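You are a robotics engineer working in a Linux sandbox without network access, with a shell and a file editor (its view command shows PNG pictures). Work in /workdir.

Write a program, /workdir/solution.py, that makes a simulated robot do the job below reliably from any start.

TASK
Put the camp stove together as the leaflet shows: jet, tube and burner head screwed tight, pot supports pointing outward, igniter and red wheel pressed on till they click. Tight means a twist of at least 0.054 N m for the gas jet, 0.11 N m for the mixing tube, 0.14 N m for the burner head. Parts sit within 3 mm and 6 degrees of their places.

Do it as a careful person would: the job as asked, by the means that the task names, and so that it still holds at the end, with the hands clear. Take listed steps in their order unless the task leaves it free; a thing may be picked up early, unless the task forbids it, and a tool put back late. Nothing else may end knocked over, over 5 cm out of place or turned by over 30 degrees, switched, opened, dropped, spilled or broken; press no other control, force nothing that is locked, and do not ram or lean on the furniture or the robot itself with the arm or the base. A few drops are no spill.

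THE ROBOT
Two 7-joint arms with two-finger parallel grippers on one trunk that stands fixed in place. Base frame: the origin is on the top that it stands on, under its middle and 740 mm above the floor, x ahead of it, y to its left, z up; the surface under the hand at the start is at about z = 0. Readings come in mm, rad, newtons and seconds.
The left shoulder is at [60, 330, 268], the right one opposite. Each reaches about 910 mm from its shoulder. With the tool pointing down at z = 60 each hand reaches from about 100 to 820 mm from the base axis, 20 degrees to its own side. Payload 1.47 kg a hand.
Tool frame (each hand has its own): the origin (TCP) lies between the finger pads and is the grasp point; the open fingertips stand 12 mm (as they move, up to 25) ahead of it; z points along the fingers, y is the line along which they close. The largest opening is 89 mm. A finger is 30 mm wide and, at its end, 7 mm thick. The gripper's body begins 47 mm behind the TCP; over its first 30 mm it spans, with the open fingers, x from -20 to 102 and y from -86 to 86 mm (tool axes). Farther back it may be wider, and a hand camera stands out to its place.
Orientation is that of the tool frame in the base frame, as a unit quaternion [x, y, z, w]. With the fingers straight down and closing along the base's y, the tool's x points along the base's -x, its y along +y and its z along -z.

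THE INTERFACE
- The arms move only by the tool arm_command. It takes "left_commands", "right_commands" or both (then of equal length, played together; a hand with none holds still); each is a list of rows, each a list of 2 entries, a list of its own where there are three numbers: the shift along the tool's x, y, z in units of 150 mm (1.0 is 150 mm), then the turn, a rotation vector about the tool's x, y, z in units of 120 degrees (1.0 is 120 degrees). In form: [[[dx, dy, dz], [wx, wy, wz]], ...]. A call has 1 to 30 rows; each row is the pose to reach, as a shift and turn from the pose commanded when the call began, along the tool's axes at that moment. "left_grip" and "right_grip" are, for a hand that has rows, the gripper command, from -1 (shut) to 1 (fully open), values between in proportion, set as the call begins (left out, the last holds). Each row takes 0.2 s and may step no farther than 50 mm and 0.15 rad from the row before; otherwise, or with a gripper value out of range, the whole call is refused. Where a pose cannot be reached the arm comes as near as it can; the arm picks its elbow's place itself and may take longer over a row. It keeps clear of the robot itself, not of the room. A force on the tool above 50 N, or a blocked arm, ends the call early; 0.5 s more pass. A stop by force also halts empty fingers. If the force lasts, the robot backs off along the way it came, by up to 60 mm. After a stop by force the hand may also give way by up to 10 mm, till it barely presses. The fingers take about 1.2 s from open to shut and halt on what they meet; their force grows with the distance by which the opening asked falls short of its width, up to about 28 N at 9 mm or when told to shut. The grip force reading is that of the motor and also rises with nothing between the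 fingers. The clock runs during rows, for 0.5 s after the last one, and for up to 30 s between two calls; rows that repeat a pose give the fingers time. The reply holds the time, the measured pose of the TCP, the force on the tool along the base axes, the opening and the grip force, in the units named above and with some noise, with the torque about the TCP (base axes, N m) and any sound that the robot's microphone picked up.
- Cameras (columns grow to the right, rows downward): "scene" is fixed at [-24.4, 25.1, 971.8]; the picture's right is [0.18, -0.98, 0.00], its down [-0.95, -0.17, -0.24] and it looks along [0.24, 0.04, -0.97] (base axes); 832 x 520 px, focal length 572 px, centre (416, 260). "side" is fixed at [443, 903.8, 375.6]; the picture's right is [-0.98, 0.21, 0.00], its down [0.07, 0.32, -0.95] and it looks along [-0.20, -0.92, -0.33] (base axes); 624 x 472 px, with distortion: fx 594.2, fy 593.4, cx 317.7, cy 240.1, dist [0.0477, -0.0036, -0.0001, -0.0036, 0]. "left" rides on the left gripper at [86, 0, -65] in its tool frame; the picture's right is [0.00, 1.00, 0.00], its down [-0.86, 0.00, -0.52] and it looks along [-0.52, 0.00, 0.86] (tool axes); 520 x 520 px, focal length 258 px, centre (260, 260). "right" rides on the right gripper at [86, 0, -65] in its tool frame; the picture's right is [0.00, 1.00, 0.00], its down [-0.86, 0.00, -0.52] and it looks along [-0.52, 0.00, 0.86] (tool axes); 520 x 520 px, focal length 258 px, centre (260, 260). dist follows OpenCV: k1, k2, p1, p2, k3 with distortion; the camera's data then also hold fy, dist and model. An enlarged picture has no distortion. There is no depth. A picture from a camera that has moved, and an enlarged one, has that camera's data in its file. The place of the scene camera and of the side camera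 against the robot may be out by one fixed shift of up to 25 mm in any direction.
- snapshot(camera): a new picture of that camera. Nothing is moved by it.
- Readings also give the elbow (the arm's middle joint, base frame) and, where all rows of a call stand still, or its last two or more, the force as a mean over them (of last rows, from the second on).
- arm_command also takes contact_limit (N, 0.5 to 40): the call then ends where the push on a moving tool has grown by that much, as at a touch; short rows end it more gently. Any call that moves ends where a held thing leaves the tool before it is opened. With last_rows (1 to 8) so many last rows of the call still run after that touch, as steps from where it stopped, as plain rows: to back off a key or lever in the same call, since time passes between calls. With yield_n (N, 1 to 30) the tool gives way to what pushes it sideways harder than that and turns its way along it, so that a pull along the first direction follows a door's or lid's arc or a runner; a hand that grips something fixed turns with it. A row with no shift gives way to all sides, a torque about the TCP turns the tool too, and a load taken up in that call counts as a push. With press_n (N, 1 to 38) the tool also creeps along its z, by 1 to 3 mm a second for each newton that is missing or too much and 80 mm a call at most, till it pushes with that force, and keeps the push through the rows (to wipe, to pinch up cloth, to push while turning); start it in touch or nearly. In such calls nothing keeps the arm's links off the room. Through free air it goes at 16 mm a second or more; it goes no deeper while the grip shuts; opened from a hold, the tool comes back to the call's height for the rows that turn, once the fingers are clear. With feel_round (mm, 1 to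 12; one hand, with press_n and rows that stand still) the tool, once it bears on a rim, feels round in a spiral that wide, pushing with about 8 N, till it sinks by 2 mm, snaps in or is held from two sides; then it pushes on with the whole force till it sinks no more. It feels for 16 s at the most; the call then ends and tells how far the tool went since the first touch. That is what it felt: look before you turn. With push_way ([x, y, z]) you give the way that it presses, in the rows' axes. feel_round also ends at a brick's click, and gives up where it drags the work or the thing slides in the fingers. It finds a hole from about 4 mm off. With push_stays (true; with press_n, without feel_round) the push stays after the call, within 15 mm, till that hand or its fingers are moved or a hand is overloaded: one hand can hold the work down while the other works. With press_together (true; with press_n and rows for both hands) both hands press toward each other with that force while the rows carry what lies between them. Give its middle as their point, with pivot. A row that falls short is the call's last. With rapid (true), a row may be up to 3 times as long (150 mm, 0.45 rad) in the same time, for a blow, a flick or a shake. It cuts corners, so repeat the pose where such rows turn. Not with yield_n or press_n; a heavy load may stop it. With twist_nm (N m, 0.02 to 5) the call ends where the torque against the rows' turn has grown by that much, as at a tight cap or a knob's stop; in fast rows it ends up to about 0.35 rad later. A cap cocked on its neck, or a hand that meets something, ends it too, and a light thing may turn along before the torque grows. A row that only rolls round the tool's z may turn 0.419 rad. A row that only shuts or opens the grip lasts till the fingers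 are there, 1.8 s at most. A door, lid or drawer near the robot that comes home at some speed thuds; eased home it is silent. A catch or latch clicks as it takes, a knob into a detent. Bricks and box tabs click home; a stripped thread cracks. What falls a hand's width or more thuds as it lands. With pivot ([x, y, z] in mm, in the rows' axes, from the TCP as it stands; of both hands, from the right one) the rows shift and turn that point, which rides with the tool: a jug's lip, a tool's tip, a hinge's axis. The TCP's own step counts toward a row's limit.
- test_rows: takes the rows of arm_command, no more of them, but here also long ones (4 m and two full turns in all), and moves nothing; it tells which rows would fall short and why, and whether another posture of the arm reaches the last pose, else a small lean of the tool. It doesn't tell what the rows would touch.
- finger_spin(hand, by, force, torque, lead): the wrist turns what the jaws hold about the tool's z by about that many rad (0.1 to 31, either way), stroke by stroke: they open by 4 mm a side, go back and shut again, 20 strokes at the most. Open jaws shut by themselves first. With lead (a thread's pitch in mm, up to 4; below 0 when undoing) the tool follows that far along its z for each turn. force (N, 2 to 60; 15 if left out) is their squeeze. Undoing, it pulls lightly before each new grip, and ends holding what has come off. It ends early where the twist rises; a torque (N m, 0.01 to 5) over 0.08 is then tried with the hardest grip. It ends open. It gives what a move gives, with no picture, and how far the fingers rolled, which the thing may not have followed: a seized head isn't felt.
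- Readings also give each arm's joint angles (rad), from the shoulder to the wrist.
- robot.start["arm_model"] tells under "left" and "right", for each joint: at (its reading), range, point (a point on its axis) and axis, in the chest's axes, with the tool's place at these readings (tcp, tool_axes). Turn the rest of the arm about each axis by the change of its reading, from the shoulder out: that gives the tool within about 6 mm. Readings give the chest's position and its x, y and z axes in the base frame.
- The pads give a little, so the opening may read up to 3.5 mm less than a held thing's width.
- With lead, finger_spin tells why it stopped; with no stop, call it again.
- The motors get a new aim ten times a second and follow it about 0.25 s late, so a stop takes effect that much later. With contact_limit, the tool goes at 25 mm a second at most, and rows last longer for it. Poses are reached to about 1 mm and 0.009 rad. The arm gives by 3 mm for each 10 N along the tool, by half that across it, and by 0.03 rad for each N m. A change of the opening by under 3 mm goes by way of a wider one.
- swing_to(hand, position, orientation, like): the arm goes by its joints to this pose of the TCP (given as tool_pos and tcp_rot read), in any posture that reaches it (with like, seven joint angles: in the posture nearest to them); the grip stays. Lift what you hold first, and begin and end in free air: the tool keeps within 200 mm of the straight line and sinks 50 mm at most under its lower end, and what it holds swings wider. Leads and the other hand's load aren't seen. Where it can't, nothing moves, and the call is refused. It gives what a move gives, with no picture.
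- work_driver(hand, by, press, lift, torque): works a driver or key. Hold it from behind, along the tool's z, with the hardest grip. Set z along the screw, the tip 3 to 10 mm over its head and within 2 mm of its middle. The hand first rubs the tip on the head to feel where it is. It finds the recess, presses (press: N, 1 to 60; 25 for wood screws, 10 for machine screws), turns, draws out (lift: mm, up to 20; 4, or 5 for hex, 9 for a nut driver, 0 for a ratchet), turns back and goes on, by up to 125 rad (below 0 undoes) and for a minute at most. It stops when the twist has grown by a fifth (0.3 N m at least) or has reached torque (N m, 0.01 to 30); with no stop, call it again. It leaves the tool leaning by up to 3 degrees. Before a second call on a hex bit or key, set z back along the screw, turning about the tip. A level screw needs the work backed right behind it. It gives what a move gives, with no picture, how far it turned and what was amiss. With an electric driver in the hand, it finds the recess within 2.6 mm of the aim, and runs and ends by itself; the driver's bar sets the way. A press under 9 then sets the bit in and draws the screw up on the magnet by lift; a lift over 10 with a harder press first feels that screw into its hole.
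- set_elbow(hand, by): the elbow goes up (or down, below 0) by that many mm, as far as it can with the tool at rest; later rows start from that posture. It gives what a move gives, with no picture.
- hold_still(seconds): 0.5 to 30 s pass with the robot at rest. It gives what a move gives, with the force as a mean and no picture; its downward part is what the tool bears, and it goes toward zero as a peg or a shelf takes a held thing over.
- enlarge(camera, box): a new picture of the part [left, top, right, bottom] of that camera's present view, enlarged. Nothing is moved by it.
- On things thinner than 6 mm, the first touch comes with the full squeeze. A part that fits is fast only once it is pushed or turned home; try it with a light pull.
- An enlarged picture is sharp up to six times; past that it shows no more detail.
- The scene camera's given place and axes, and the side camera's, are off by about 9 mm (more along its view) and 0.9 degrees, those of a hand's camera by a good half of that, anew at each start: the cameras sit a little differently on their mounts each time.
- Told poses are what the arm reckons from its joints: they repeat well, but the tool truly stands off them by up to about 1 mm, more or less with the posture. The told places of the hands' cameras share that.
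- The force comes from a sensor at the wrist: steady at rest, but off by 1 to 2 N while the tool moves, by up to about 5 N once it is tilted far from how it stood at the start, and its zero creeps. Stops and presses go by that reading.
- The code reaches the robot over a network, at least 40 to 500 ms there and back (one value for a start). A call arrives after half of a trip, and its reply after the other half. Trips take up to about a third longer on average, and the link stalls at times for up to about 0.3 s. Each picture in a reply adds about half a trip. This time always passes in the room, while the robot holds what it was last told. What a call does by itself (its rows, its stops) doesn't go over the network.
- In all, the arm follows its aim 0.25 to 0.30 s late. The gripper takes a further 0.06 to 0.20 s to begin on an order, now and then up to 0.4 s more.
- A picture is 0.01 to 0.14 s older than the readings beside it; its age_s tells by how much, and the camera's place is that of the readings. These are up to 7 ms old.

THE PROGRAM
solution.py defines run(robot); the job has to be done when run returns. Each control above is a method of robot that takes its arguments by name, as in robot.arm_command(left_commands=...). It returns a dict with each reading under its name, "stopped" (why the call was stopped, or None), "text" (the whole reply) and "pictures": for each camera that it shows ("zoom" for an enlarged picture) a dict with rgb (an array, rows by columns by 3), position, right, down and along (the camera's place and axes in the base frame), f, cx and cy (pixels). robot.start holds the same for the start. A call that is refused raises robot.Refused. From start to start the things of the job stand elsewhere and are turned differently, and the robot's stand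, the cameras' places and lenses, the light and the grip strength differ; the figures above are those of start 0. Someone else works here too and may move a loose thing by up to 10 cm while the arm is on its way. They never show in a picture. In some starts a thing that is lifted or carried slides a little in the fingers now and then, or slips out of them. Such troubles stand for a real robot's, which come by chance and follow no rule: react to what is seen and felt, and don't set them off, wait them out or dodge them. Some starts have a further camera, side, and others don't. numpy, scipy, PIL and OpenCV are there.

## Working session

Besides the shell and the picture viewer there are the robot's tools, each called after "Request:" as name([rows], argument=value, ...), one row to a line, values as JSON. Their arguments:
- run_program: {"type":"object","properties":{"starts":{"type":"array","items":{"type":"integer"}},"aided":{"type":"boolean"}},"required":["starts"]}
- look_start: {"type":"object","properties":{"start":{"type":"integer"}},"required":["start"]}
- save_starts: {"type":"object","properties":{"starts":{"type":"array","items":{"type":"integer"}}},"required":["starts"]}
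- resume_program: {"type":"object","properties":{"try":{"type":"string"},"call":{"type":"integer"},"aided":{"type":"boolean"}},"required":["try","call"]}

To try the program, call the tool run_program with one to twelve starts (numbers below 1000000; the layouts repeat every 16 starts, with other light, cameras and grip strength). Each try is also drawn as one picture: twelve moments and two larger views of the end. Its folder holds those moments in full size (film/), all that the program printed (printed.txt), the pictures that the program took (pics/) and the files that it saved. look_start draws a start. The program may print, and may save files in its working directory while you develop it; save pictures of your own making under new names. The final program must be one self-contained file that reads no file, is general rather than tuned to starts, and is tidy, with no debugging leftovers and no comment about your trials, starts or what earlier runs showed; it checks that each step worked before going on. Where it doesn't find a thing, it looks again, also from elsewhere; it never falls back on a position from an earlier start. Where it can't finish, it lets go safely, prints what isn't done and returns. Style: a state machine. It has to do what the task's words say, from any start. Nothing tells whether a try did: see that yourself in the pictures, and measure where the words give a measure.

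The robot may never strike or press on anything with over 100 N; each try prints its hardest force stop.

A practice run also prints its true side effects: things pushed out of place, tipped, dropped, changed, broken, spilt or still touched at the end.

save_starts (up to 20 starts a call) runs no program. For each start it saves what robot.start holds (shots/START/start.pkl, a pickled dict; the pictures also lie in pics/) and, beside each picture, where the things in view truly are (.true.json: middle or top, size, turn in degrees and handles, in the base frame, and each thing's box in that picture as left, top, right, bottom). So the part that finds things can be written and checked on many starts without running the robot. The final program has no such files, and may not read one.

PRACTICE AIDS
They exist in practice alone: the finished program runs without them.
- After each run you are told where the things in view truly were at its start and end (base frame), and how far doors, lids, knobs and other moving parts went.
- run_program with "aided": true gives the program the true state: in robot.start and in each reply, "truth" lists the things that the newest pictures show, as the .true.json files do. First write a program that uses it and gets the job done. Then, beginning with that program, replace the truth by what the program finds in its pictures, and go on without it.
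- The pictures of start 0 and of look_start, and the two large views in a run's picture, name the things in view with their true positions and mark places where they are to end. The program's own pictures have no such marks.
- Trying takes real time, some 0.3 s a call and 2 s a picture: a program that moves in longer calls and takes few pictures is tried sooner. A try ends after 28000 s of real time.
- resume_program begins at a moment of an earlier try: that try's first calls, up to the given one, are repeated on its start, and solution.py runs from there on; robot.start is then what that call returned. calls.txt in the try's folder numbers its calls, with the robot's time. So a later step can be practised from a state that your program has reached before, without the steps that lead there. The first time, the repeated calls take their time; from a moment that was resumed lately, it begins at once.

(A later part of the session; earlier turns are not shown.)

```bash
cd /workdir && cat src/d_find.py | sed -n 1,192p
```

```text
# ---------------------------------------------------------------- finding things on the table

GUESSES = 12000         # that are scored at a time


@dataclass
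class Sighting:
    pose: Pose
    score: float


def table_grid(centre, radius, gap):
    steps = np.arange(-radius, radius + gap / 2, gap)
    x, y = np.meshgrid(centre[0] + steps, centre[1] + steps)
    return np.dstack([x, y, np.zeros_like(x)])


def colour_peaks(view, kind, area):
    """Places that show the kind's colour with bare table around, as (score, pose)."""
    inner, outer, height = kind.patch
    gap = max(2.0, outer / 7)
    grid = table_grid(*area, gap)
    match = view.likeness(kind.colour, kind.slack) * (1 - view.bare)
    inside = view.read(np.where(view.explained, 0, match), grid + UP * height, 0.1)
    around = view.read(np.where(view.explained, np.maximum(view.bare, 0.7), view.bare), grid + UP * height, 0.6)
    best, turned = np.zeros(inside.shape), np.zeros(inside.shape)
    for yaw in np.arange(0, math.pi, 12 * DEG) if kind.length else [0.0]:
        cells = table_grid((0, 0), math.ceil((kind.border + kind.length + 10) / gap) * gap, gap)
        x, y, _ = np.moveaxis(Pose.turn(z=-yaw)(cells), -1, 0)
        r = np.hypot(x, (np.abs(y) - kind.length).clip(0))
        means = [cv2.filter2D(image, -1, mask / mask.sum()) for image, mask in (
            (inside, (r >= inner) & (r <= outer)), (around, (r >= kind.border) & (r <= kind.border + 10)))]
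        score = means[0] * means[1] ** 3
        turned[score > best] = yaw
        best = np.maximum(best, score)
    return [(score, Pose.flat(*grid[k], turned[k])) for score, k in peaks(best, grid, kind.border + kind.length + 10)]


def peaks(scores, grid, apart, count=3):
    for _ in range(count):
        k = np.unravel_index(scores.argmax(), scores.shape)
        if scores[k] > 0.08:
            yield scores[k], k
        scores = np.where(np.linalg.norm(grid - grid[k], axis=-1) < apart, 0, scores)


def sightings(view, kind, area):
    found = []
    for score, place in colour_peaks(view, kind, area):
        if found and score < 0.4 * found[0].score:
            break
        turns = [Pose.turn(z=a * DEG) for a in (-8, -4, 0, 4, 8)] if kind.length else kind.turns(8 * DEG)
        radius = 5 + 0.1 * kind.border + 0.2 * kind.length
        spread = (8, 8, 6 * (kind is BASE), 0, 0, 0.3 * bool(kind.period))
        pose, quality = locate(kind.solids, [place @ turn for turn in turns], view, radius, spread, steps=6)
        found.append(Sighting(view.along_sight(pose, kind.middle, -pose.p[2]), math.sqrt(score) * quality))
    return found


def sightings_of_fallen(view, kind, area):
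    """The same for a part that may lie any way up, and on or against other things."""
    gap = 2.0
    grid = table_grid(*area, gap) + UP * max(kind.width / 2, 6)
    match = view.likeness(kind.colour, np.multiply(kind.slack, 1.6 if kind is SUPPORT else 1.3))
    match *= (1 - view.covered) * (1 - np.where(view.explained, view.likeness(REST.colour, REST.slack), view.bare))
    inside = view.read(match, grid)
    around = view.read(np.maximum(view.bare, view.explained * (1 - match)), grid, 0.8)
    scores = np.zeros(inside.shape)
    for tilt, spin in zip(kind.tilts, kind.spins):
        for stance in kind.stances(np.zeros(3), tilt, spin):
            shape, border = silhouette(stance(kind.cloud), gap)
            scores = np.maximum(scores, cv2.filter2D(inside, -1, shape) * cv2.filter2D(around, -1, border).clip(0) ** 3)
    found = []
    for score, k in peaks(scores, grid, kind.size / 2 + 10):
        if found and math.sqrt(score) < found[0].score:
            break
        pose, quality = fit_fallen(view, kind, grid[k], 8 + kind.size / 6)
        found.append(Sighting(pose, math.sqrt(score) * quality))
    return found


def silhouette(points, gap):
    """Filters that take the mean over a shape seen from above, and over a band around it."""
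    half = math.ceil((np.abs(points[:, :2]).max() + 16) / gap)
    outside = np.ones((2 * half + 1, 2 * half + 1), np.uint8)
    columns, rows = np.round(points[:, :2] / gap + half).astype(int).T
    outside[rows, columns] = 0
    distance = gap * cv2.distanceTransform(outside, cv2.DIST_L2, 3)
    return [mask / mask.sum() for mask in (distance == 0, (distance > 6) & (distance < 15))]


def fit_fallen(view, kind, spot, radius, blockers=()):
    """The pose and quality of the stance that fits best, on the table or on something flat."""
    fits = []
    for (tilt, spin), level in product(zip(kind.tilts, kind.spins), (0, 10)):
        stances = [stance.moved(UP * level) for stance in kind.stances(spot, tilt, spin)]
        spread = (5, 5, 5, 0.12, 0.12, 0.3 * bool(kind.period)) if spin % 180 else (3, 5, 5, 0.12, 0.01, 0.01)
        pose, quality = locate(kind.solids, stances, view, radius, spread, blockers, steps=8)
        fits.append((quality + 0.04 * ((tilt == 0) + (level == 0)), pose, quality))
    _, pose, quality = max(fits, key=lambda fit: fit[0])
    return (Pose.flat(*pose.p, pose.yaw) if pose.axis[2] > math.cos(6 * DEG) else pose), quality


def rim_scores(views, turns, middles):
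    """How much of a support's rim falls on edges in the views, for each of many guesses at its pose."""
    lines = [ticks((a[0], 0, a[1]), (b[0], 0, b[1]), 9) for a, b in ring_of(SUPPORT_RIM)]
    ends = np.vstack([np.stack([line[:-1], line[1:]], 1) for line in lines]) - SUPPORT.middle
    ends = np.einsum("nij,pej->npei", turns.as_matrix(), ends, optimize=True) + middles[:, None, None]
    scores = 0
    for view in views:
        first, last = np.moveaxis(view.project(ends), 2, 0)
        strength = edge_strength(view, (first + last) / 2, unit(last - first)[..., ::-1] * (1, -1))
        scores += np.sum(np.linalg.norm(last - first, axis=-1) * (strength - 0.25), 1)
    return scores


def lying_guesses(random, spot):
    """A batch of turns and middles of supports that lie or lean near a spot."""
    yaws, spins = random.uniform(0, math.tau, (2, GUESSES))
    tilts = random.normal(85, random.choice([12, 12, 35], GUESSES)) * DEG
    turns = Rotation.from_euler("ZYZ", np.c_[yaws, tilts, spins])
    lowest = np.min([turns.apply((x, 0, z) - SUPPORT.middle)[:, 2] for x, z in SUPPORT_RIM], 0)
    return turns, np.c_[random.normal(spot[:2], 18, (GUESSES, 2)), random.uniform(0, 14, GUESSES) - lowest]


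def sticking_guesses(random, seat):
    """The same of supports that stick in a slot or a socket, or are jammed in its mouth."""
    turns = Rotation.from_matrix(seat.R) * Rotation.from_rotvec(random.normal(0, (0.04, 0.12, 0.03), (1000, 3)))
    return turns, seat.p + turns.apply(SUPPORT.middle) + random.uniform((-2, -2, 0), (2, 2, 16), (1000, 3))


def fit_support(views, spot, seats, others):
    """The pose and quality of a dropped support: of many guesses, the best are improved on finer and finer pictures."""
    def scored(turns, middles, grain):
        scores = rim_scores([view.shrunk(1 / (grain * view.scale(spot))) for view in views], turns, middles)
        for solids, pose in others:
            scores *= (solids is not SUPPORT.solids) | (np.linalg.norm(middles - pose(SUPPORT.middle), axis=1) > 12)
        return scores

    def improved(batches):
        scores = np.concatenate([scored(*batch, 2.5) for batch in batches])
        turns, middles = Rotation.concatenate([batch[0] for batch in batches]), np.vstack([batch[1] for batch in batches])
        for count, grain in ((400, 2.5), (400, 2), (200, 1.6), (100, 1.3), (50, 1), (30, 1)):
            brood = GUESSES // count
            parents = np.repeat(np.argsort(-scores)[:count], brood)
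            steps = random.normal(0, grain, (GUESSES, 6)) * np.tile(np.linspace(0, 1.5, brood), count)[:, None]
            turns = turns[parents] * Rotation.from_rotvec(steps[:, 3:] * (0.03, 0.03, 0.08))
            middles = middles[parents] + steps[:, :3]
            scores = scored(turns, middles, grain)
            best = scores.reshape(count, brood).argmax(1) + np.arange(count) * brood
            turns, middles, scores = turns[best], middles[best], scores[best]
        poses = [Pose(middles[k], turns[k].as_matrix()) @ Pose(-SUPPORT.middle) for k in np.argsort(-scores)[:6]]
        return [judged(refine(SUPPORT.solids, pose, views, (3, 3, 3, 0.1, 0.1, 0.2), others)[0]) for pose in poses]

    def judged(pose):
        """Seen edge-on, any straight line looks like a support, so such a view counts for little."""
        shares = [refine(SUPPORT.solids, pose, [view], (0.5, 0.5, 0.5, 0, 0, 0), others, (3,))[1] for view in views]
        faces = [0.05 + abs(unit(view.camera.p - pose.p) @ pose.R[:, 1]) for view in views]
        return pose, np.average(shares, weights=faces)

    random = np.random.default_rng(0)
    fits = improved([sticking_guesses(random, seat) for seat in seats]) if seats else []
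    for _ in range(3):
        if all(quality < 0.65 for _, quality in fits):
            fits += improved([lying_guesses(random, spot) for _ in range(12)])
    return max(fits, key=lambda fit: fit[1])


def sight_leaflet(view):
    """The leaflet, told by paper just inside its board's outline and bare table just outside."""
    paper = view.likeness(LEAFLET.colour, LEAFLET.slack) - view.bare
    left, right, _, top = np.array(BOARD, float)
    up = unit(top - left)
    rim = [(point, up) for point in ticks(left, right, 30)[1:-1]]
    rim += [(corner + up * height, unit(other - corner)) for corner, other in ((left, right), (right, left))
            for height in ticks(15, 200, 25)]
    points, inward = (np.array(values) for values in zip(*rim))
    grid = table_grid(*WORK_AREA, 12).reshape(-1, 3)
    fits = []
    for yaw in np.arange(0, math.tau, 3 * DEG):
        turn = Pose.turn(z=yaw)
        across, behind, _ = ((grid - WORK_AREA[0]) @ turn.R).T
        places = grid[(behind > 50) & (behind < 550) & (np.abs(across) < 400), None]
        score = np.mean(view.read(paper, places + turn(points + 12 * inward))
                        - view.read(paper, places + turn(points - 12 * inward)), 1) / 2
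        fits.append(Sighting(turn.moved(places[score.argmax(), 0]), score.max()))
    best = max(fits, key=lambda fit: fit.score)
    best.pose, _ = locate(LEAFLET.solids, [best.pose @ Pose.turn(z=a * DEG) for a in (-2, 0, 2)], view, 12,
                          (10, 10, 0, 0, 0, 0.05), steps=6)
    return best
```

```bash
cd /workdir && cat src/f_table.py; sed -n 95,197p src/c_vision.py
```

```text
# ---------------------------------------------------------------- where everything is

def column(centre, radius, bottom, top):
    return Lathe([(radius, bottom), (radius, top), (0, top)], at=centre).surface(18)


CAMERA_POST = [column((0, 0), 50, 0, 80), box(-60, 67, -24, 24, 78, 107).surface(12)]


@dataclass(eq=False)
class Thing:
    kind: Kind
    place: Pose = None      # relative to what it is on; None while it has not been found
    on: object = None       # the base, the rest or an arm; None on the table
    done: bool = False
    disturbed: bool = False     # it has dropped or been pushed, so it may not stand upright
    measured: bool = False      # of the base: it has been seen from close by and from all sides
    last_yaw: float = None      # how it was turned when it went missing
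    doubts: int = 0             # how often it has failed to show from close by
    setbacks: int = 0           # how often it has failed to get to its place with the present grip
    elusive: bool = False       # a whole search has missed it, so a faint sighting is worth a closer look

    @property
    def pose(self):
        return self.on.pose @ self.place if self.on else self.place

    @property
    def known(self):
        return self.place is not None and (not isinstance(self.on, Thing) or self.on.known)

    @property
    def middle(self):
        return self.pose(self.kind.middle)

    @property
    def cloud(self):
        return self.pose(self.kind.cloud)

    @property
    def shape(self):
        return self.kind.solids, self.pose

    @property
    def fallen(self):
        return self.pose.axis[2] < math.cos(STEEP)

    @property
    def held_steeply(self):
        """Whether the hand that holds it has to lean far over to hold it upright."""
        return lean_of(self.place.inverse()) > STEEP

    def put(self, place, on=None):
        self.place, self.on = place, on

    def lose(self):
        self.last_yaw = self.pose.yaw if self.known else self.last_yaw
        self.put(None)
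        self.disturbed, self.doubts = bool(self.kind.tilts), 0


class Table:
    def __init__(self, arms):
        self.arms = arms
        self.base, self.rest, self.leaflet = Thing(BASE), Thing(REST), Thing(LEAFLET)
        supports = [Thing(SUPPORT, slot @ LEAN_IN_SLOT, self.rest) for slot in SLOTS]
        plainest_first = [Thing(kind) for kind in (PEG_BLOCK, HEAD, GUARD, WHEEL, COLLAR, TUBE, IGNITER, JET)]
        self.things = [self.leaflet, self.base, self.rest, *plainest_first, *supports]
        self.fixtures = CAMERA_POST + [
            np.vstack([column(arm.shoulder, 64, 0, 12), column(arm.shoulder, 45, 0, 300)]) for arm in arms
        ] + [column(arm.shoulder - (75, 0, 0), 25, 0, 50) for arm in arms]
        self.false_leads = []

    def on(self, holder):
        return [thing for thing in self.things if thing.on is holder and thing.known]

    def vacant(self, holder, seats, but=None):
        taken = [thing.place.p for thing in self.on(holder) if thing is not but]
        return [seat for seat in seats if holder.known and all(span(spot - seat.p) > 10 for spot in taken)]

    def other(self, arm):
        return self.arms[arm is self.arms[0]]

    def missing(self):
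        return [thing for thing in self.things if thing.place is None]

    def obstacles(self, arm, near, but=None, radius=260):
        """Points of everything near a place that the arm's hand has to keep off."""
        clouds = [thing.cloud for thing in self.things if thing.known and thing is not but and thing.on is not arm]
        cloud = np.vstack([*clouds, *self.fixtures, self.backdrop(), column(self.other(arm).parking.p, 75, 440, 700)])
        return cloud[np.linalg.norm((cloud - near)[:, :2], axis=1) < radius]

    def backdrop(self):
        """Points of the leaflet, and of the wall that may stand right behind it."""
        wall = [(x, 105, z) for x in ticks(-900, 900, 50) for z in ticks(100, 700, 50)]
        return self.leaflet.pose(np.vstack([LEAFLET.cloud, wall])) if self.leaflet.known else np.zeros((0, 3))

    def neighbours(self, thing):
        return [other for other in self.things if other is not thing and other.known
                and other is not self.leaflet and span(other.pose.p - thing.pose.p) < 140]

    def blockers(self, arm, thing):
        """What may hide a thing from the arm's camera."""
        return [arm.fingers()] + [other.shape for other in self.neighbours(thing)]

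    def explain_robot(self, view):
        for cloud in self.fixtures:
            view.explain(cloud)
        for arm in self.arms:
            clouds = arm.hand_clouds() + [thing.cloud for thing in self.on(arm)]
            if np.linalg.norm(view.camera.p - arm.pose(CAMERA_MOUNT.p)) < 50:
                for cloud in clouds:
                    view.explain(cloud)
            else:
                view.explain(np.vstack([*clouds, arm.pose(rectangle(60, 110, -20, 20, -47))]), margin=45)
                joints = arm.shoulder + 268 * UP, arm.reading("elbow"), arm.pose((0, 0, -300))
                for a, b in zip(joints, joints[1:]):
                    view.explain(ticks(a, b, 40), margin=60)

    def update(self, view, area, only_missing=False):
        """Finds the things that stand in the area anew, and gives those that were seen."""
        self.explain_robot(view)
        seen = []
        for thing in self.things:
            if thing is self.leaflet:
                self.update_leaflet(view, area, only_missing)
            elif thing.on is None:
                wanted = not thing.known or not only_missing and span(thing.pose.p - area[0]) < area[1]
                if wanted and self.update_thing(thing, view, area):
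                    seen.append(thing)
            if thing.known and thing.on is None:
                self.explain_thing(thing, view)
        return seen

    def explain_thing(self, thing, view):
        flat = thing.kind in FLAT_KINDS
        view.explain(thing.cloud, flat=flat)
        for solid in thing.kind.solids[1:] if flat else []:
            view.explain(thing.pose(solid.surface(10)))
        for other in self.on(thing):
            self.explain_thing(other, view)

    def update_thing(self, thing, view, area):
        def expected(sighting):
            return thing.known and span(sighting.pose.p - thing.pose.p) < (25 if thing.measured or thing is not self.base else 45)

        def merit(sighting):
            return sighting.score + 0.15 * expected(sighting) + 0.1 * (thing is self.base)

        if thing.kind is SUPPORT and not thing.known and self.back_in_slot(thing, view):
            return True
        for spot in self.false_leads if thing.disturbed and not thing.known else []:
            view.explain(column(spot[:2], 30, 0, 10))
        found = sightings(view, thing.kind, area) if thing.kind.patch else []
        found += sightings_of_fallen(view, thing.kind, area) if thing.disturbed else []
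        best = max((sighting for sighting in found if self.may_hold(sighting.pose(thing.kind.middle))), key=merit, default=None)
        if best is None or merit(best) < (0.24 if thing.elusive and not thing.known else 0.38):
            return False
        if thing is self.base and thing.measured and expected(best):
            return True
        if thing is self.rest or thing.measured:
            best.pose = self.way_round(thing, best.pose, view)
        thing.place = self.settled(thing, best.pose, view) if thing.disturbed else best.pose
        return True

    def back_in_slot(self, support, view):
        """Whether a support that has slipped from the fingers stands in the rest again."""
        for slot in self.vacant(self.rest, SLOTS):
            poses = [self.rest.pose @ slot @ LEAN_IN_SLOT @ lean for lean in SIDE_LEANS]
            in_view = view.contains(view.project(poses[0](SUPPORT.cloud))).all()
            untried = all(span(poses[0].p - spot) > 20 for spot in self.false_leads)
            if in_view and untried and locate(SUPPORT.solids, poses, view, 6, (1, 2, 0, 0.03, 0.02, 0.05), steps=8)[1] > 0.7:
                support.put(slot @ LEAN_IN_SLOT, self.rest)
                return True
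        return False

    def settled(self, part, pose, view):
        """The pose moved along the line of sight till the part rests on what is under it, unless it is well clear of that."""
        plates = [thing for thing in self.things if thing.kind in FLAT_KINDS and thing.known]

        def clearance(candidate):
            points = candidate(part.kind.cloud)
            ground = np.zeros(len(points))
            for thing in plates:
                solid = thing.kind.solids[0]
                over = solid.hides(thing.pose.inverse()(points) * (1.1, 1.05, 0) - UP, UP * 1e5)
                ground[over] = solid.surface(50)[:, 2].max()
            return (points[:, 2] - ground).min()

        if clearance(pose) > 4:
            return pose
        raised = (view.along_sight(pose, part.kind.middle, rise) for rise in np.arange(-4, 30, 0.25))
        return next((candidate for candidate in raised if clearance(candidate) > -0.13), pose)

    def may_hold(self, point):
        """Whether a place is off the robot's feet, within an arm's reach and before the wall."""
        return (70 < min(span(point - arm.shoulder) for arm in self.arms) < 780 and span(point) > 70
                and (not self.leaflet.known or self.leaflet.pose.inverse()(point)[1] < 105))

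    def way_round(self, holder, pose, view):
        """Of the turns in which the base or the rest looks much the same, the one that fits best."""
        yaw = holder.pose.yaw if holder.known else holder.last_yaw

        def merit(candidate):
            parts = [(thing.kind.solids, candidate @ thing.place) for thing in self.things if thing.on is holder]
            qualities = [refine(holder.kind.solids, candidate, [view], (1, 1, 0, 0, 0, 0.01))[1]]
            qualities += [refine(*part, [view], (2, 2, 0, 0, 0, 0), reaches=(3, 3))[1] / len(parts) for part in parts]
            return sum(qualities) + (0 if yaw is None else 0.1 * math.cos(candidate.yaw - yaw))

        return max((pose @ Pose.turn(z=a * DEG) for a in range(0, 360, 90 if holder is self.base else 180)), key=merit)

    def update_leaflet(self, view, area, only_missing):
        if not self.leaflet.known:
            sighting = sight_leaflet(view)
            self.leaflet.place = sighting.pose if sighting.score > 0.6 else None
        elif not only_missing and np.linalg.norm(self.leaflet.cloud - area[0], axis=1).min() < area[1]:
            pose, quality = locate(LEAFLET.solids, [self.leaflet.pose], view, 14, (3, 10, 0, 0, 0, 0.01), steps=8)
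            if quality > 0.6:
                self.leaflet.place = pose

    def shift(self, by):
        for thing in self.on(None):
            thing.place = thing.place.moved(by)


def outline(solids, pose, view, blockers=(), gap=7.0):
    """Points and directions of the edges that show; blockers are (solids, pose) of what may stand before them."""
    eye = pose.inverse()(view.camera.p)
    edges = [solid.edges(eye, gap / min(view.scale(pose.p), 20)) for solid in solids]
    points, tangents = (np.vstack(column) for column in zip(*edges))
    keep = view.contains(view.project(pose(points)), 3)
    points, tangents = points[keep], tangents[keep]
    for others, place in [(solids, pose), *blockers]:
        back = place.inverse()
        for solid in others:
            keep = ~solid.hides((back @ pose)(points), back(view.camera.p))
            points, tangents = points[keep], tangents[keep]
    return points, tangents


def edge_normals(view, pose, points, tangents):
    pixels = view.project(pose(points))
    along = unit(view.project(pose(points + 0.1 * tangents)) - pixels)
    return pixels, along, np.c_[-along[:, 1], along[:, 0]]


def nearest_edges(view, pixels, along, normals, reach):
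    steps = np.arange(-reach - 1, reach + 2)
    line = pixels[:, None] + steps[:, None] * normals[:, None]
    profile = sum(sample(view.tone, line + k * along[:, None]) for k in (-2, 0, 2)) / 3
    slope = np.linalg.norm(profile[:, 2:] - profile[:, :-2], axis=2) / 2
    before, here, after = slope[:, :-2], slope[:, 1:-1], slope[:, 2:]
    peaks = np.where((here >= before) & (here > after), here, 0)
    steps = steps[2:-2]
    best = (np.minimum(peaks, 0.03) * np.exp(-0.5 * (steps / (0.6 * reach)) ** 2)).argmax(1)
    a, b, c, peak = (values[np.arange(len(best)), best] for values in (before, here, after, peaks))
    offset = steps[best] + np.clip(0.5 * (a - c) / np.minimum(a - 2 * b + c, -1e-9), -0.5, 0.5)
    return offset, np.clip((peak - 0.003) / 0.007, 0, 1)


def edge_misfit(solids, pose, view, free, blockers, reach):
    """How far each point of the outline is off an edge, how clear that edge is, and how each freedom moves the point."""
    points, tangents = outline(solids, pose, view, blockers)
    if len(points) < 8:
        return np.zeros(1), np.zeros(1), np.zeros((1, len(free)))
    pixels, along, normals = edge_normals(view, pose, points, tangents)
    nudged = [view.project((pose @ Pose.step(np.eye(6)[k] * 1e-4))(points)) for k in free]
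    return (*nearest_edges(view, pixels, along, normals, reach),
            np.stack([np.sum((u - pixels) * normals, 1) / 1e-4 for u in nudged], 1))


def refine(solids, pose, views, spread, blockers=(), reaches=(8, 6, 4, 3, 3)):
    """Moves the pose onto the edges, within the spread of each of its six freedoms; gives the share that matches."""
    spread = np.array(spread, float)
    free = np.flatnonzero(spread)
    start, quality = pose, 0.0
    for reach in reaches:
        misfits = [edge_misfit(solids, pose, view, free, blockers, reach) for view in views]
        offsets, weights, rows = (np.concatenate(column) for column in zip(*misfits))
        stiffness = 9 / spread[free] ** 2
        drift = (start.inverse() @ pose).vector()[free]
        step = np.zeros(6)
        for _ in range(8):
            weight = weights / (1 + ((offsets - rows @ step[free]) / max(0.7, reach / 4)) ** 2)
            step[free] = np.linalg.solve(rows.T @ (rows * weight[:, None]) + np.diag(stiffness),
                                         rows.T @ (weight * offsets) - stiffness * drift)
        pose = pose @ Pose.step(step)
        quality = float(np.mean(weights * (np.abs(offsets - rows @ step[free]) < 1.2)))
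    return pose, quality


def edge_strength(view, pixels, normals):
    gx, gy = (sample(slope, pixels) for slope in view.slopes)
    across = np.linalg.norm(gx * normals[..., :1] + gy * normals[..., 1:], axis=-1)
    along = np.linalg.norm(gy * normals[..., :1] - gx * normals[..., 1:], axis=-1)
    return np.tanh((across - along).clip(0) / 0.025) * view.contains(pixels)


def search(solids, poses, view, shifts, blockers=(), keep=3):
    """The best few of the poses, each tried at all of the shifts."""
    found = []
    for pose in poses:
        points, tangents = outline(solids, pose, view, blockers, gap=4.0)
        if len(points) < 8:
            continue
        pick = np.linspace(0, len(points) - 1, min(len(points), 250)).astype(int)
        _, _, normals = edge_normals(view, pose, points[pick], tangents[pick])
        score = edge_strength(view, view.project(pose(points[pick]) + shifts[:, None]), normals).mean(-1)
        for _ in range(keep):
            k = score.argmax()
            found.append((score[k], pose.moved(shifts[k])))
            score[np.linalg.norm(shifts - shifts[k], axis=1) < 1.5] = -1
    return [pose for _, pose in sorted(found, key=lambda item: -item[0])[:keep]]


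def locate(solids, poses, view, radius, spread, blockers=(), along=((1, 0, 0), (0, 1, 0)), steps=16):
    """The pose and quality of the best fit within a radius, along the given ways, of one of the poses."""
    step = max(0.35, radius / steps)
    grid = np.stack(np.meshgrid(*[ticks(-radius, radius, step)] * len(along)), -1).reshape(-1, len(along))
    shifts = grid[np.linalg.norm(grid, axis=1) <= radius] @ np.array(along)
    coarse = view.shrunk(np.clip(1.3 / (step * view.scale(poses[0].p)), 0.1, 1.0))
    fits = []
    for pose in search(solids, poses, coarse, shifts, blockers):
        pose, _ = refine(solids, pose, [coarse], spread, blockers, (4, 3, 3))
        fits.append(refine(solids, pose, [view], spread, blockers))
    return max(fits, key=lambda fit: fit[1], default=(poses[0], 0.0))
```

```bash
cd /workdir && P=$(python3 dev/pic.py 031_start2010:58,63,68,73,88,106,116,125,130,138,143,169,174,179,184,149) && python3 dev/mont.py /tmp/m1.png 4 s=0.5 $P; echo $P | tr ' ' '\n' | head -3; cat dev/pic.py; sed -n 1,94p src/c_vision.py; cat dev/wrap.py
```

```text
/workdir/runs/031_start2010/pics/073_zoom.png
/workdir/runs/031_start2010/pics/079_zoom.png
/workdir/runs/031_start2010/pics/085_zoom.png
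import glob,sys
def pic(run,n):
    calls=[l.split() for l in open(f'/workdir/runs/{run}/calls.txt')]
    shots=[int(c[0]) for c in calls if c[-1] in('enlarge','snapshot')]
    pics=sorted(f for f in glob.glob(f'/workdir/runs/{run}/pics/*.png') if '/000_' not in f)
    k=next(i for i,s in enumerate(shots) if s>=n)
    return pics[k]
if __name__=='__main__':
    print(' '.join(pic(a.split(':')[0],int(n)) for a in sys.argv[1:] for n in a.split(':')[1].split(',')))
# ---------------------------------------------------------------- fitting a shape to the edges in a picture

WORK_AREA = (np.array([300.0, 0.0, 0.0]), 680)


class View:
    def __init__(self, rgb, camera, f, cx, cy):
        self.rgb, self.camera, self.f = rgb, camera, f
        self.centre = np.array([cx, cy]) - 0.5
        self.size = np.array(rgb.shape[1::-1])
        self.explained, self.covered = np.zeros((2, *rgb.shape[:2]), np.uint8)

    @staticmethod
    def of(picture, camera=None):
        axes = Rotation.from_matrix(np.c_[picture["right"], picture["down"], picture["along"]]).as_matrix()
        return View(np.asarray(picture["rgb"]), camera or Pose(picture["position"], axes),
                    picture["f"], picture["cx"], picture["cy"])

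    @cached_property
    def tone(self):
        return cv2.GaussianBlur(np.sqrt(self.rgb.astype(np.float32) / 255), (0, 0), 0.9)

    @cached_property
    def slopes(self):
        return [cv2.Sobel(self.tone, cv2.CV_32F, dx, 1 - dx) / 8 for dx in (1, 0)]

    @cached_property
    def colour(self):
        """The picture's colours relative to the wooden table's, which takes out the light and the colour cast."""
        red, green, blue = cv2.split(np.log(cv2.GaussianBlur(self.rgb.astype(np.float32), (0, 0), 0.7) + 6))
        colour = np.dstack([red - green, green - blue, green])
        rows, columns = np.mgrid[0:self.size[1]:4, 0:self.size[0]:4].reshape(2, -1)
        some = colour[rows, columns]
        rays = np.c_[np.c_[columns, rows] - self.centre, np.full(len(rows), self.f)] @ self.camera.R.T
        spots = self.camera.p + rays * self.camera.p[2] / np.maximum(-rays[:, 2:], 1e-3)
        wooden = (np.abs(some[:, 0] - 0.16) < 0.16) & (np.abs(some[:, 1] - 0.36) < 0.22) & (some[:, 2] > 4.2)
        weights = (wooden + 1e-6) / (1 + (np.linalg.norm(spots - WORK_AREA[0], axis=1) / 300) ** 6)
        return colour - [weighted_median(channel, weights) for channel in some.T]

    @cached_property
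    def bare(self):
        return self.likeness((0, 0, -0.1), (0.07, 0.12, 0.8))

    def likeness(self, colour, slack):
        return np.exp(-np.sum(((self.colour - colour) / slack) ** 2, -1) ** 2 / 2).astype(np.float32)

    def explain(self, points, margin=0.0, flat=False):
        """Marks the part of the picture that a known thing takes up; on a flat one a dropped part may yet lie."""
        points = points[(points - self.camera.p) @ self.camera.axis > 10]
        if len(points):
            hull = cv2.convexHull(self.project(points).clip(-1e4, 1e4).astype(np.int32))
            marks = [(self.explained, margin), (self.covered, margin + 0.025 * np.ptp(points, axis=0).max())]
            for mask, rim in marks[:1] if flat else marks:
                cv2.fillConvexPoly(mask, hull, 1)
                cv2.polylines(mask, [hull], True, 1, 3 + int(min(2 * rim * self.scale(points.mean(0)), 200)))

    def shrunk(self, factor):
        size = np.round(self.size * factor).astype(int)
        factor = size[0] / self.size[0]
        rgb = cv2.resize(self.rgb, tuple(size), interpolation=cv2.INTER_AREA)
        return View(rgb, self.camera, self.f * factor, *((self.centre + 0.5) * factor))

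    def project(self, points):
        local = (np.asarray(points, float) - self.camera.p) @ self.camera.R
        return self.centre + self.f * local[..., :2] / np.maximum(local[..., 2:], 1e-3)

    def scale(self, point):
        return self.f / max((point - self.camera.p) @ self.camera.axis, 1.0)

    def along_sight(self, pose, middle, rise):
        """The pose raised by so much along the line of sight through a thing's middle."""
        sight = pose(middle) - self.camera.p
        return pose.moved(sight * rise / sight[2])

    def contains(self, pixels, margin=0):
        return np.all((pixels > margin) & (pixels < self.size - 1 - margin), -1)

    def read(self, image, points, outside=0.0):
        """The values of a one-channel image at points in the room."""
        pixels = self.project(points)
        return np.where(self.contains(pixels), sample(image, pixels), outside)


def weighted_median(values, weights):
    order = values.argsort()
    return values[order[np.searchsorted(weights[order].cumsum(), weights.sum() / 2)]]


def sample(image, pixels):
    flat = pixels.reshape(-1, pixels.shape[-2], 2).astype(np.float32)
    out = cv2.remap(image, flat, None, cv2.INTER_LINEAR, borderMode=cv2.BORDER_REPLICATE)
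    return out.reshape(pixels.shape[:-1] + image.shape[2:])




# ================= development logging (not part of the final program)
import builtins, time as _time, traceback as _tb
np.set_printoptions(precision=1, suppress=True, linewidth=220)
_LOG = open("log.txt", "w")
_S = dict(n=0, clock=0, truth=[], pic=0, job=None)
def _log(*a):
    builtins.print(*a, file=_LOG); _LOG.flush()
def print(*a):
    builtins.print(f"[{_S['n']}]", *a); _log("PRINT", *a)
class _Robot:
    def __init__(self, r):
        self._r = r; self.start = r.start; self.Refused = r.Refused; self.last = dict(r.start)
    def __getattr__(self, name):
        def call(**kw):
            if _S['n'] > _S.get('limit', 1300): raise RuntimeError("call limit")
            try:
                rep = getattr(self._r, name)(**kw)
            except self._r.Refused as e:
                _S['n'] += 1
                _log(f"  {_S['n']} {name} REFUSED {e} {kw if name!='arm_command' else ''}"); raise
            _S['n'] += 1
            self.last.update(rep)
            if rep.get("truth"): _S['truth'] = rep["truth"]
            if name in ("enlarge", "snapshot"): return rep
            side = kw.get("hand") or ("left" if "left_commands" in kw else "right")
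            g = lambda k: self.last[f"{side}_{k}"]
            R = Rotation.from_quat(g("tcp_rot")).as_matrix()
            opts = {k.replace(side + "_", ""): (len(v) if k.endswith("commands") else round(v, 2) if isinstance(v, float) else v) for k, v in kw.items() if k not in ("hand", "position", "orientation", "like")}
            heard = [l for l in rep["text"].splitlines() if l.startswith("heard")]
            _log(f"  {_S['n']} t={self.last['clock']:.0f} {side[0]} {name[:5]} {' '.join(f'{k[:5]}={v}' for k, v in opts.items())} p={np.array(g('tool_pos'))} yaw={math.degrees(bearing(R[:,0])):.0f} tilt={math.degrees(angle_between(R[:,2],-UP)):.1f} F={np.array(g('contact_force'))} Tz={g('wrist_torque')[2]:.3f} w={g('gripper_width')} j7={math.degrees(g('joint angles')[6]):.0f} j3={math.degrees(g('joint angles')[2]):.0f} {(rep['stopped'] or '')[:90]} {heard or ''}")
            return rep
        return call
def _wrap_state(name):
    f = getattr(Job, name)
    def g(self):
        _log(f"== {name.upper()} {self.part.kind.name if self.part else ''} effort={self.effort}")
        t = _time.process_time()
        try:
            return f(self)
        finally:
            _log(f"   (cpu {_time.process_time()-t:.1f})")
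    setattr(Job, name, g)
for _st in State:
    if hasattr(Job, _st.name.lower()): _wrap_state(_st.name.lower())
def _truth_for(kind, pose):
    ts = [t for t in _S['truth'] if t.get('name') == kind.name]
    if not ts: return ""
    mid = pose(kind.middle)
    t = min(ts, key=lambda t: np.linalg.norm(np.array(t.get('centre', t.get('top'))) - mid))
    return f" ERR={mid - np.array(t.get('centre', t.get('top')))}"
_KINDS = [BASE, REST, PEG_BLOCK, LEAFLET, *dict.fromkeys(ORDER)]
def _save(view, items, tag):
    im = view.rgb[..., ::-1].copy()
    for solids, pose, bl in items:
        for u in view.project(pose(outline(solids, pose, view, bl, 5)[0])):
            cv2.circle(im, (int(round(u[0])), int(round(u[1]))), 1, (0, 255, 0), -1)
    cv2.imwrite(f"ov_{_S['n']:03d}_{tag}.jpg", im, [cv2.IMWRITE_JPEG_QUALITY, 80])
_locate = locate
def locate(solids, poses, view, radius, spread, blockers=(), **kw):
    pose, q = _locate(solids, poses, view, radius, spread, blockers, **kw)
    if kw.get("steps", 16) > 8:
        kind = next(k for k in _KINDS if k.solids is solids)
        _log(f"   [{_S['n']}] fit {kind.name} q={q:.2f} p={pose.p} yaw={pose.yaw/DEG:.1f} tilt={angle_between(pose.axis, UP)/DEG:.1f} moved={pose.p-poses[0].p}{_truth_for(kind, pose)}")
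        _save(view, [(solids, pose, blockers)], kind.name.split()[-1])
    return pose, q
_update = Table.update
def _upd(self, view, area, only_missing=False):
    seen = _update(self, view, area, only_missing)
    _log(f"   [{_S['n']}] seen: " + "; ".join(f"{t.kind.name} {t.pose.p[:2]}{_truth_for(t.kind, t.pose)}" for t in seen), "| missing:", [t.kind.name for t in self.missing()])
    _save(view, [(t.kind.solids, t.pose, ()) for t in self.things if t.known], "table")
    return seen
Table.update = _upd
_plan_pick = Job.plan_pick
def _pp(self, parts):
    _plan_pick(self, parts)
    a, t = self.pick.arm, self.pick.tool
    r = a.polar(t)
    _log(f"   pick {self.part.kind.name} {a.side} cost={self.pick.cost:.1f} p={t.p} r={r[0]:.0f} roll={r[3]/DEG:.0f} lean={angle_between(t.axis,-UP)/DEG:.0f} push={np.array(self.pick.push)}")
Job.plan_pick = _pp
def run(robot):
    job = _S['job'] = Job(_Robot(robot))
    try:
        job.run()
    except Exception:
        _log(_tb.format_exc()); builtins.print(_tb.format_exc())
    builtins.print("clock", job.robot.last["clock"], "calls", _S['n'])
_fit_support = fit_support
def fit_support(views, spot, seats, others):
    pose, q = _fit_support(views, spot, seats, others)
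    _log(f"   [{_S['n']}] fit pot STUDY q={q:.2f} mid={pose(SUPPORT.middle)} pitch={math.degrees(math.asin(np.clip(pose.axis[2],-1,1))):.0f} ny={pose.R[2,1]:.2f}{_truth_for(SUPPORT, pose)}")
    _save(views[1], [(SUPPORT.solids, pose, others)], "study")
    return pose, q
```

View /tmp/m1.png

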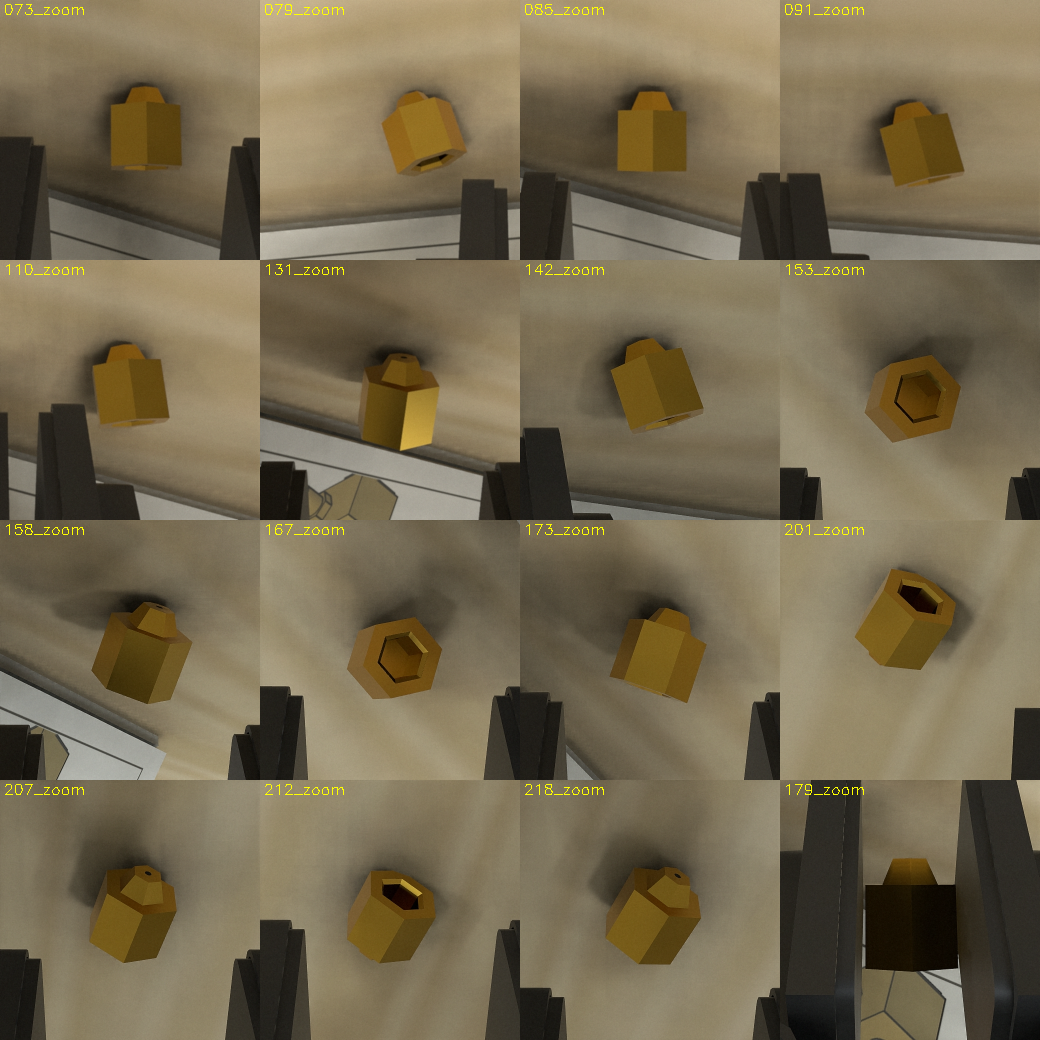

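```bash
cd /workdir && sed -n 1,221p src/a_geo.py | grep -n "def \|class " ; sed -n '/^class Block/,$p' src/a_geo.py; sed -n '/^def turn_about/,/^def [a-z]*(/p' src/a_geo.py | head -12; cat dev/x5.py; echo ------; cat dev/x6.py; echo -----; cat dev/x7.py; cat dev/w.py; cat dev/env.py
```

```text
24:def unit(v):
29:def wrap(angle):
33:def heading(angle):
37:def bearing(v):
41:def span(v):
46:def angle_between(a, b):
50:def turn_about(axis, a, b):
55:def ticks(a, b, gap):
59:class Pose:
60:    def __init__(self, p=(0, 0, 0), R=None):
65:    def flat(x, y, z=0.0, yaw=0.0):
69:    def step(v):
73:    def turn(x=0.0, y=0.0, z=0.0):
76:    def __matmul__(self, other):
79:    def __call__(self, points):
82:    def inverse(self):
85:    def moved(self, shift):
88:    def at_height(self, z):
91:    def vector(self):
95:    def yaw(self):
99:    def axis(self):
103:class Lathe:
106:    def __init__(self, profile, at=(0, 0), smooth=()):
111:    def surface(self, gap):
116:    def edges(self, eye, gap):
138:    def hides(self, points, eye):
159:class Block:
162:    def __init__(self, bottom, top, pose=None, lines=None):
174:    def surface(self, gap):
180:    def edges(self, eye, gap):
188:    def hides(self, points, eye):
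197:def rectangle(x0, x1, y0, y1, z):
201:def hexagon(r, z):
205:def ring_of(corners):
209:def box(x0, x1, y0, y1, z0, z1, pose=None, lines=None):
213:def plate(polygon, thickness, lines=None):
217:def surface_of(solids, gap):
class Block:
    """A convex solid between two matching polygons; lines are the edges that show in a picture."""

    def __init__(self, bottom, top, pose=None, lines=None):
        pose = pose or Pose()
        self.low, self.high = low, high = pose(bottom), pose(top)
        nxt = np.roll(np.arange(len(low)), -1)
        self.lines = (np.concatenate([np.stack(pair, 1) for pair in ((low, low[nxt]), (high, high[nxt]), (low, high))])
                      if lines is None else pose(np.reshape(lines, (-1, 2, 3))))
        cap = np.cross(low[1] - low[0], low[2] - low[1])
        self.normals = unit(np.vstack([np.cross(low[nxt] - low, high - low), cap, cap]))
        anchors = np.vstack([low, low[0], high[0]])
        self.normals *= np.sign(np.sum(self.normals * (anchors - (low + high).mean(0) / 2), 1))[:, None]
        self.offsets = np.sum(self.normals * anchors, 1)

    def surface(self, gap):
        rims = list(ticks(self.low, self.high, gap * math.sqrt(len(self.low))))
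        for cap in (self.low, self.high):
            rims += list(ticks(cap, np.broadcast_to(cap.mean(0), cap.shape), gap * 3))
        return np.vstack([ticks(a, b, gap) for rim in rims for a, b in ring_of(list(rim))])

    def edges(self, eye, gap):
        points, tangents = [np.zeros((0, 3))], [np.zeros((0, 3))]
        for a, b in self.lines:
            n = max(1, int(np.linalg.norm(b - a) / gap))
            points.append(a + (np.arange(n)[:, None] + 0.5) / n * (b - a))
            tangents.append(np.tile(unit(b - a), (n, 1)))
        return np.vstack(points), np.vstack(tangents)

    def hides(self, points, eye):
        rate = unit(eye - points) @ self.normals.T
        rate[np.abs(rate) < 1e-9] = 1e-9
        t = (self.offsets - 0.02 - points @ self.normals.T) / rate
        enter = np.where(rate < 0, t, 0).max(1).clip(0)
        leave = np.where(rate > 0, t, np.inf).min(1)
        return leave > enter + 0.1


def rectangle(x0, x1, y0, y1, z):
    return [(x0, y0, z), (x1, y0, z), (x1, y1, z), (x0, y1, z)]


def hexagon(r, z):
    return [heading(k * 60 * DEG) * r + UP * z for k in range(6)]


def ring_of(corners):
    return list(zip(corners, corners[1:] + corners[:1]))


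def box(x0, x1, y0, y1, z0, z1, pose=None, lines=None):
    return Block(rectangle(x0, x1, y0, y1, z0), rectangle(x0, x1, y0, y1, z1), pose, lines)


def plate(polygon, thickness, lines=None):
    return Block([(x, -thickness / 2, z) for x, z in polygon], [(x, thickness / 2, z) for x, z in polygon], lines=lines)


def surface_of(solids, gap):
    points = np.vstack([solid.surface(gap) for solid in solids])
    return points[np.unique(np.round(points / (0.7 * gap)), axis=0, return_index=True)[1]]


def turn_about(axis, a, b):
    """The signed angle from a to b about an axis."""
    return math.atan2(np.cross(a, b) @ axis, a @ b - (a @ axis) * (b @ axis))


def ticks(a, b, gap):

def run(robot):
    job = _S['job'] = Job(_Robot(robot))
    rng = np.random.default_rng(int(abs(robot.start["left_tool_pos"][0]) * 10))
    try:
        state = State.SURVEY
        while state is not State.APPROACH:
            state = getattr(job, state.name.lower())()
        where = {(153, 100): "edge", (272, 40): "edge", (275, 114): "edge", (308, 76): "edge"}
        truth = next(t for t in robot.start["truth"] if t["name"] == "stove base")["centre"]
        mode = "edge" if any(abs(truth[0] - x) < 3 and abs(truth[1] - y) < 3 for x, y in where) else "rest" if int(truth[0]) % 2 else "base"
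        print("mode", mode)
        for t in job.table.things:
            if t.kind in ORDER and t.kind is not SUPPORT: t.done = True
        while state is not State.CARRY:
            state = getattr(job, state.name.lower())()
        arm, part = job.arm, job.part
        for t in job.table.things:
            if t.kind is SUPPORT and t is not part and mode != 'rest': t.done = True
        things = np.vstack([t.cloud for t in job.table.things if t.known and t is not part])
        spots = [s for s in table_grid(*WORK_AREA, 30).reshape(-1, 3) if 250 < span(s - arm.shoulder) < 520 and s[0] > 150
                 and np.linalg.norm((things - s)[:, :2], axis=1).min() > 90]
        spot = min(spots, key=lambda s: span(s - job.table.base.pose.p) + span(s - arm.aim.p))
        if mode == "base":
            spot = job.table.base.pose.p + unit((arm.aim.p - job.table.base.pose.p) * (1, 1, 0)) * rng.uniform(60, 100)
        if mode == "rest":
            arm.line(arm.aim.at_height(250)); spot = arm.aim.at_height(0).p
            way = unit((job.table.base.pose.p - spot) * (1, 1, 0))
            with suppress(Blocked): arm.line(arm.aim.moved(way * 30), step=10, opening=20)
        else:
            r, az, _, roll = arm.polar(Pose(spot, arm.aim.R))
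            job.fly(arm, arm.at_polar(r, az, 135 if mode == "edge" else 240, rng.uniform(-2, 2)))
            with suppress(Blocked): arm.line(arm.aim @ Pose((0, 25, 0)), step=8, opening=30)
        arm.load = None; arm.squeezing = False; part.lose(); job.last_seen = spot
        job.get_clear(); arm.set_fingers(FULL_OPENING); job.look_around(spot, 200)
        job.inspect = lambda: State.DONE
        job.survey = job.next
        job.run()
    except Exception:
        _log(_tb.format_exc()); builtins.print(_tb.format_exc())
    builtins.print("clock", job.robot.last["clock"], "calls", _S['n'])
_S['limit']=290
------


def run(robot):
    job = _S['job'] = Job(_Robot(robot))
    rng = np.random.default_rng(int(abs(robot.start["left_tool_pos"][0]) * 10) + 1)
    try:
        state = State.SURVEY
        while state is not State.APPROACH:
            state = getattr(job, state.name.lower())()
        for t in job.table.things:
            if t.kind in ORDER and t.kind is not SUPPORT: t.done = True
        while state is not State.CARRY:
            state = getattr(job, state.name.lower())()
        arm, part = job.arm, job.part
        rise = rng.uniform(10, 115); side = rng.uniform(0, 25) * (rng.random() < 0.7)
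        print(f"drop from {30 + rise:.0f} aside {side:.0f}")
        way = unit((job.table.base.pose.p - arm.aim.p) * (1, 1, 0))
        arm.line(arm.aim.moved(UP * rise + way * side))
        with suppress(Blocked, Lost): arm.line(arm.aim.moved(UP * 30 + way * side), step=10, opening=10)
        job.last_seen = arm.aim.at_height(0).p
        arm.load = None; arm.squeezing = False; part.lose()
        job.survey = job.recover
        tick = job.tick_off
        job.tick_off = lambda p: State.DONE if tick(p) and p is part else State.NEXT
        job.run()
    except Exception:
        _log(_tb.format_exc()); builtins.print(_tb.format_exc())
    builtins.print("clock", job.robot.last["clock"], "calls", _S['n'])
_S['limit']=270
-----


import pickle
def run(robot):
    job = _S['job'] = Job(_Robot(robot))
    rng = np.random.default_rng(int(abs(robot.start["left_tool_pos"][0]) * 10) + 1)
    try:
        state = State.SURVEY
        while state is not State.APPROACH:
            if len(job.uncalibrated) == 2: job.uncalibrated = job.arms[::-1]
            if len(job.uncalibrated) == 1: job.uncalibrated = []
            state = getattr(job, state.name.lower())()
        for t in job.table.things:
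            if t.kind in ORDER and t.kind is not SUPPORT: t.done = True
        while state is not State.CARRY:
            state = getattr(job, state.name.lower())()
        arm, part = job.arm, job.part
        rise = rng.uniform(10, 115); side = rng.uniform(0, 25) * (rng.random() < 0.7)
        way = unit((job.table.base.pose.p - arm.aim.p) * (1, 1, 0))
        arm.line(arm.aim.moved(UP * rise + way * side))
        spot = arm.aim.at_height(0).p
        with suppress(Blocked, Lost): arm.line(arm.aim.moved(UP * 30 + way * side), step=10, opening=10)
        arm.load = None; arm.squeezing = False; part.lose(); job.last_seen = spot
        job.get_clear(); arm.set_fingers(FULL_OPENING); job.look_around(spot, 200)
        point = part.middle if part.known else spot
        job.fly(arm, job.planner.overlook(arm, point))
        views = []
        for k in range(3):
            if k: arm.roll(VIEW_TURN)
            v = arm.look(point, 190); views.append((v.rgb, v.camera.p, v.camera.R, v.f, *(v.centre + 0.5)))
        pickle.dump(dict(views=views, point=point, known=part.known, truth=_S['truth'], me=job.table.things.index(part),
                         things=[(t.kind.name, t.pose.p, t.pose.R) if t.known else None for t in job.table.things]), open("study.pkl", "wb"))
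    except Exception:
        _log(_tb.format_exc()); builtins.print(_tb.format_exc())
_S['limit']=80
exec(open('/workdir/dev/env.py').read())
class Fake:
    def __init__(s,st): s.start=pickle.load(open(f'/workdir/shots/{st}/start.pkl','rb'))
def setpose(a,P): a.readings[a.side+'_tool_pos']=P.p; a.readings[a.side+'_tcp_rot']=Rotation.from_matrix(P.R).as_quat(); a.aim=P
def world(s,parked=True):
    r=Fake(s); rd=dict(r.start); arms=[Arm(r,h,rd) for h in('left','right')]
    if parked:
        for a in arms: setpose(a,a.parking)
    return arms,Table(arms)
def truthworld(s):
    arms,tb=world(s); t=T(s)
    for th in tb.things:
        if th.on is None: th.place=true_pose(t[th.kind.name][0])
    return arms,tb
import sys,json,pickle,glob,os,time
sys.path.insert(0,'/workdir/dev'); from truth import things
exec(''.join(open(f).read() for f in sorted(glob.glob('/workdir/src/*.py'))))
np.set_printoptions(precision=2,suppress=True,linewidth=200)
def load(f):
    f=f.replace('.png',''); j=json.load(open(f+'.json')); j['rgb']=cv2.imread(f+'.png')[...,::-1].copy(); return View.of(j)
def T(s):
    o={}
    for t in things(s%16): o.setdefault(t['name'],[]).append(t)
    return o
def true_pose(t):
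    c=np.array(t['centre'],float); a=math.radians(t['yaw'])
    if t['name']=='stove base': a-=math.pi/2; c=c-15.3*heading(a)
    if t['name']=='gas jet': a-=math.pi/2
    return Pose.flat(c[0],c[1],0,a)
def draw(v,items,name=None,scale=1):
    im=cv2.resize(np.clip(v.rgb[...,::-1]*1.1,0,255).astype(np.uint8),None,fx=scale,fy=scale)
    for solids,pose,bl in items:
        for u in v.project(pose(outline(solids,pose,v,bl,3/scale)[0])): im[int(round((u[1]+.5)*scale-.5)),int(round((u[0]+.5)*scale-.5))]=(0,255,0)
    if name: cv2.imwrite(name,im)
    return im
STARTS=[1,2,3,4,5,6,7,9,11,13,14,15]
```

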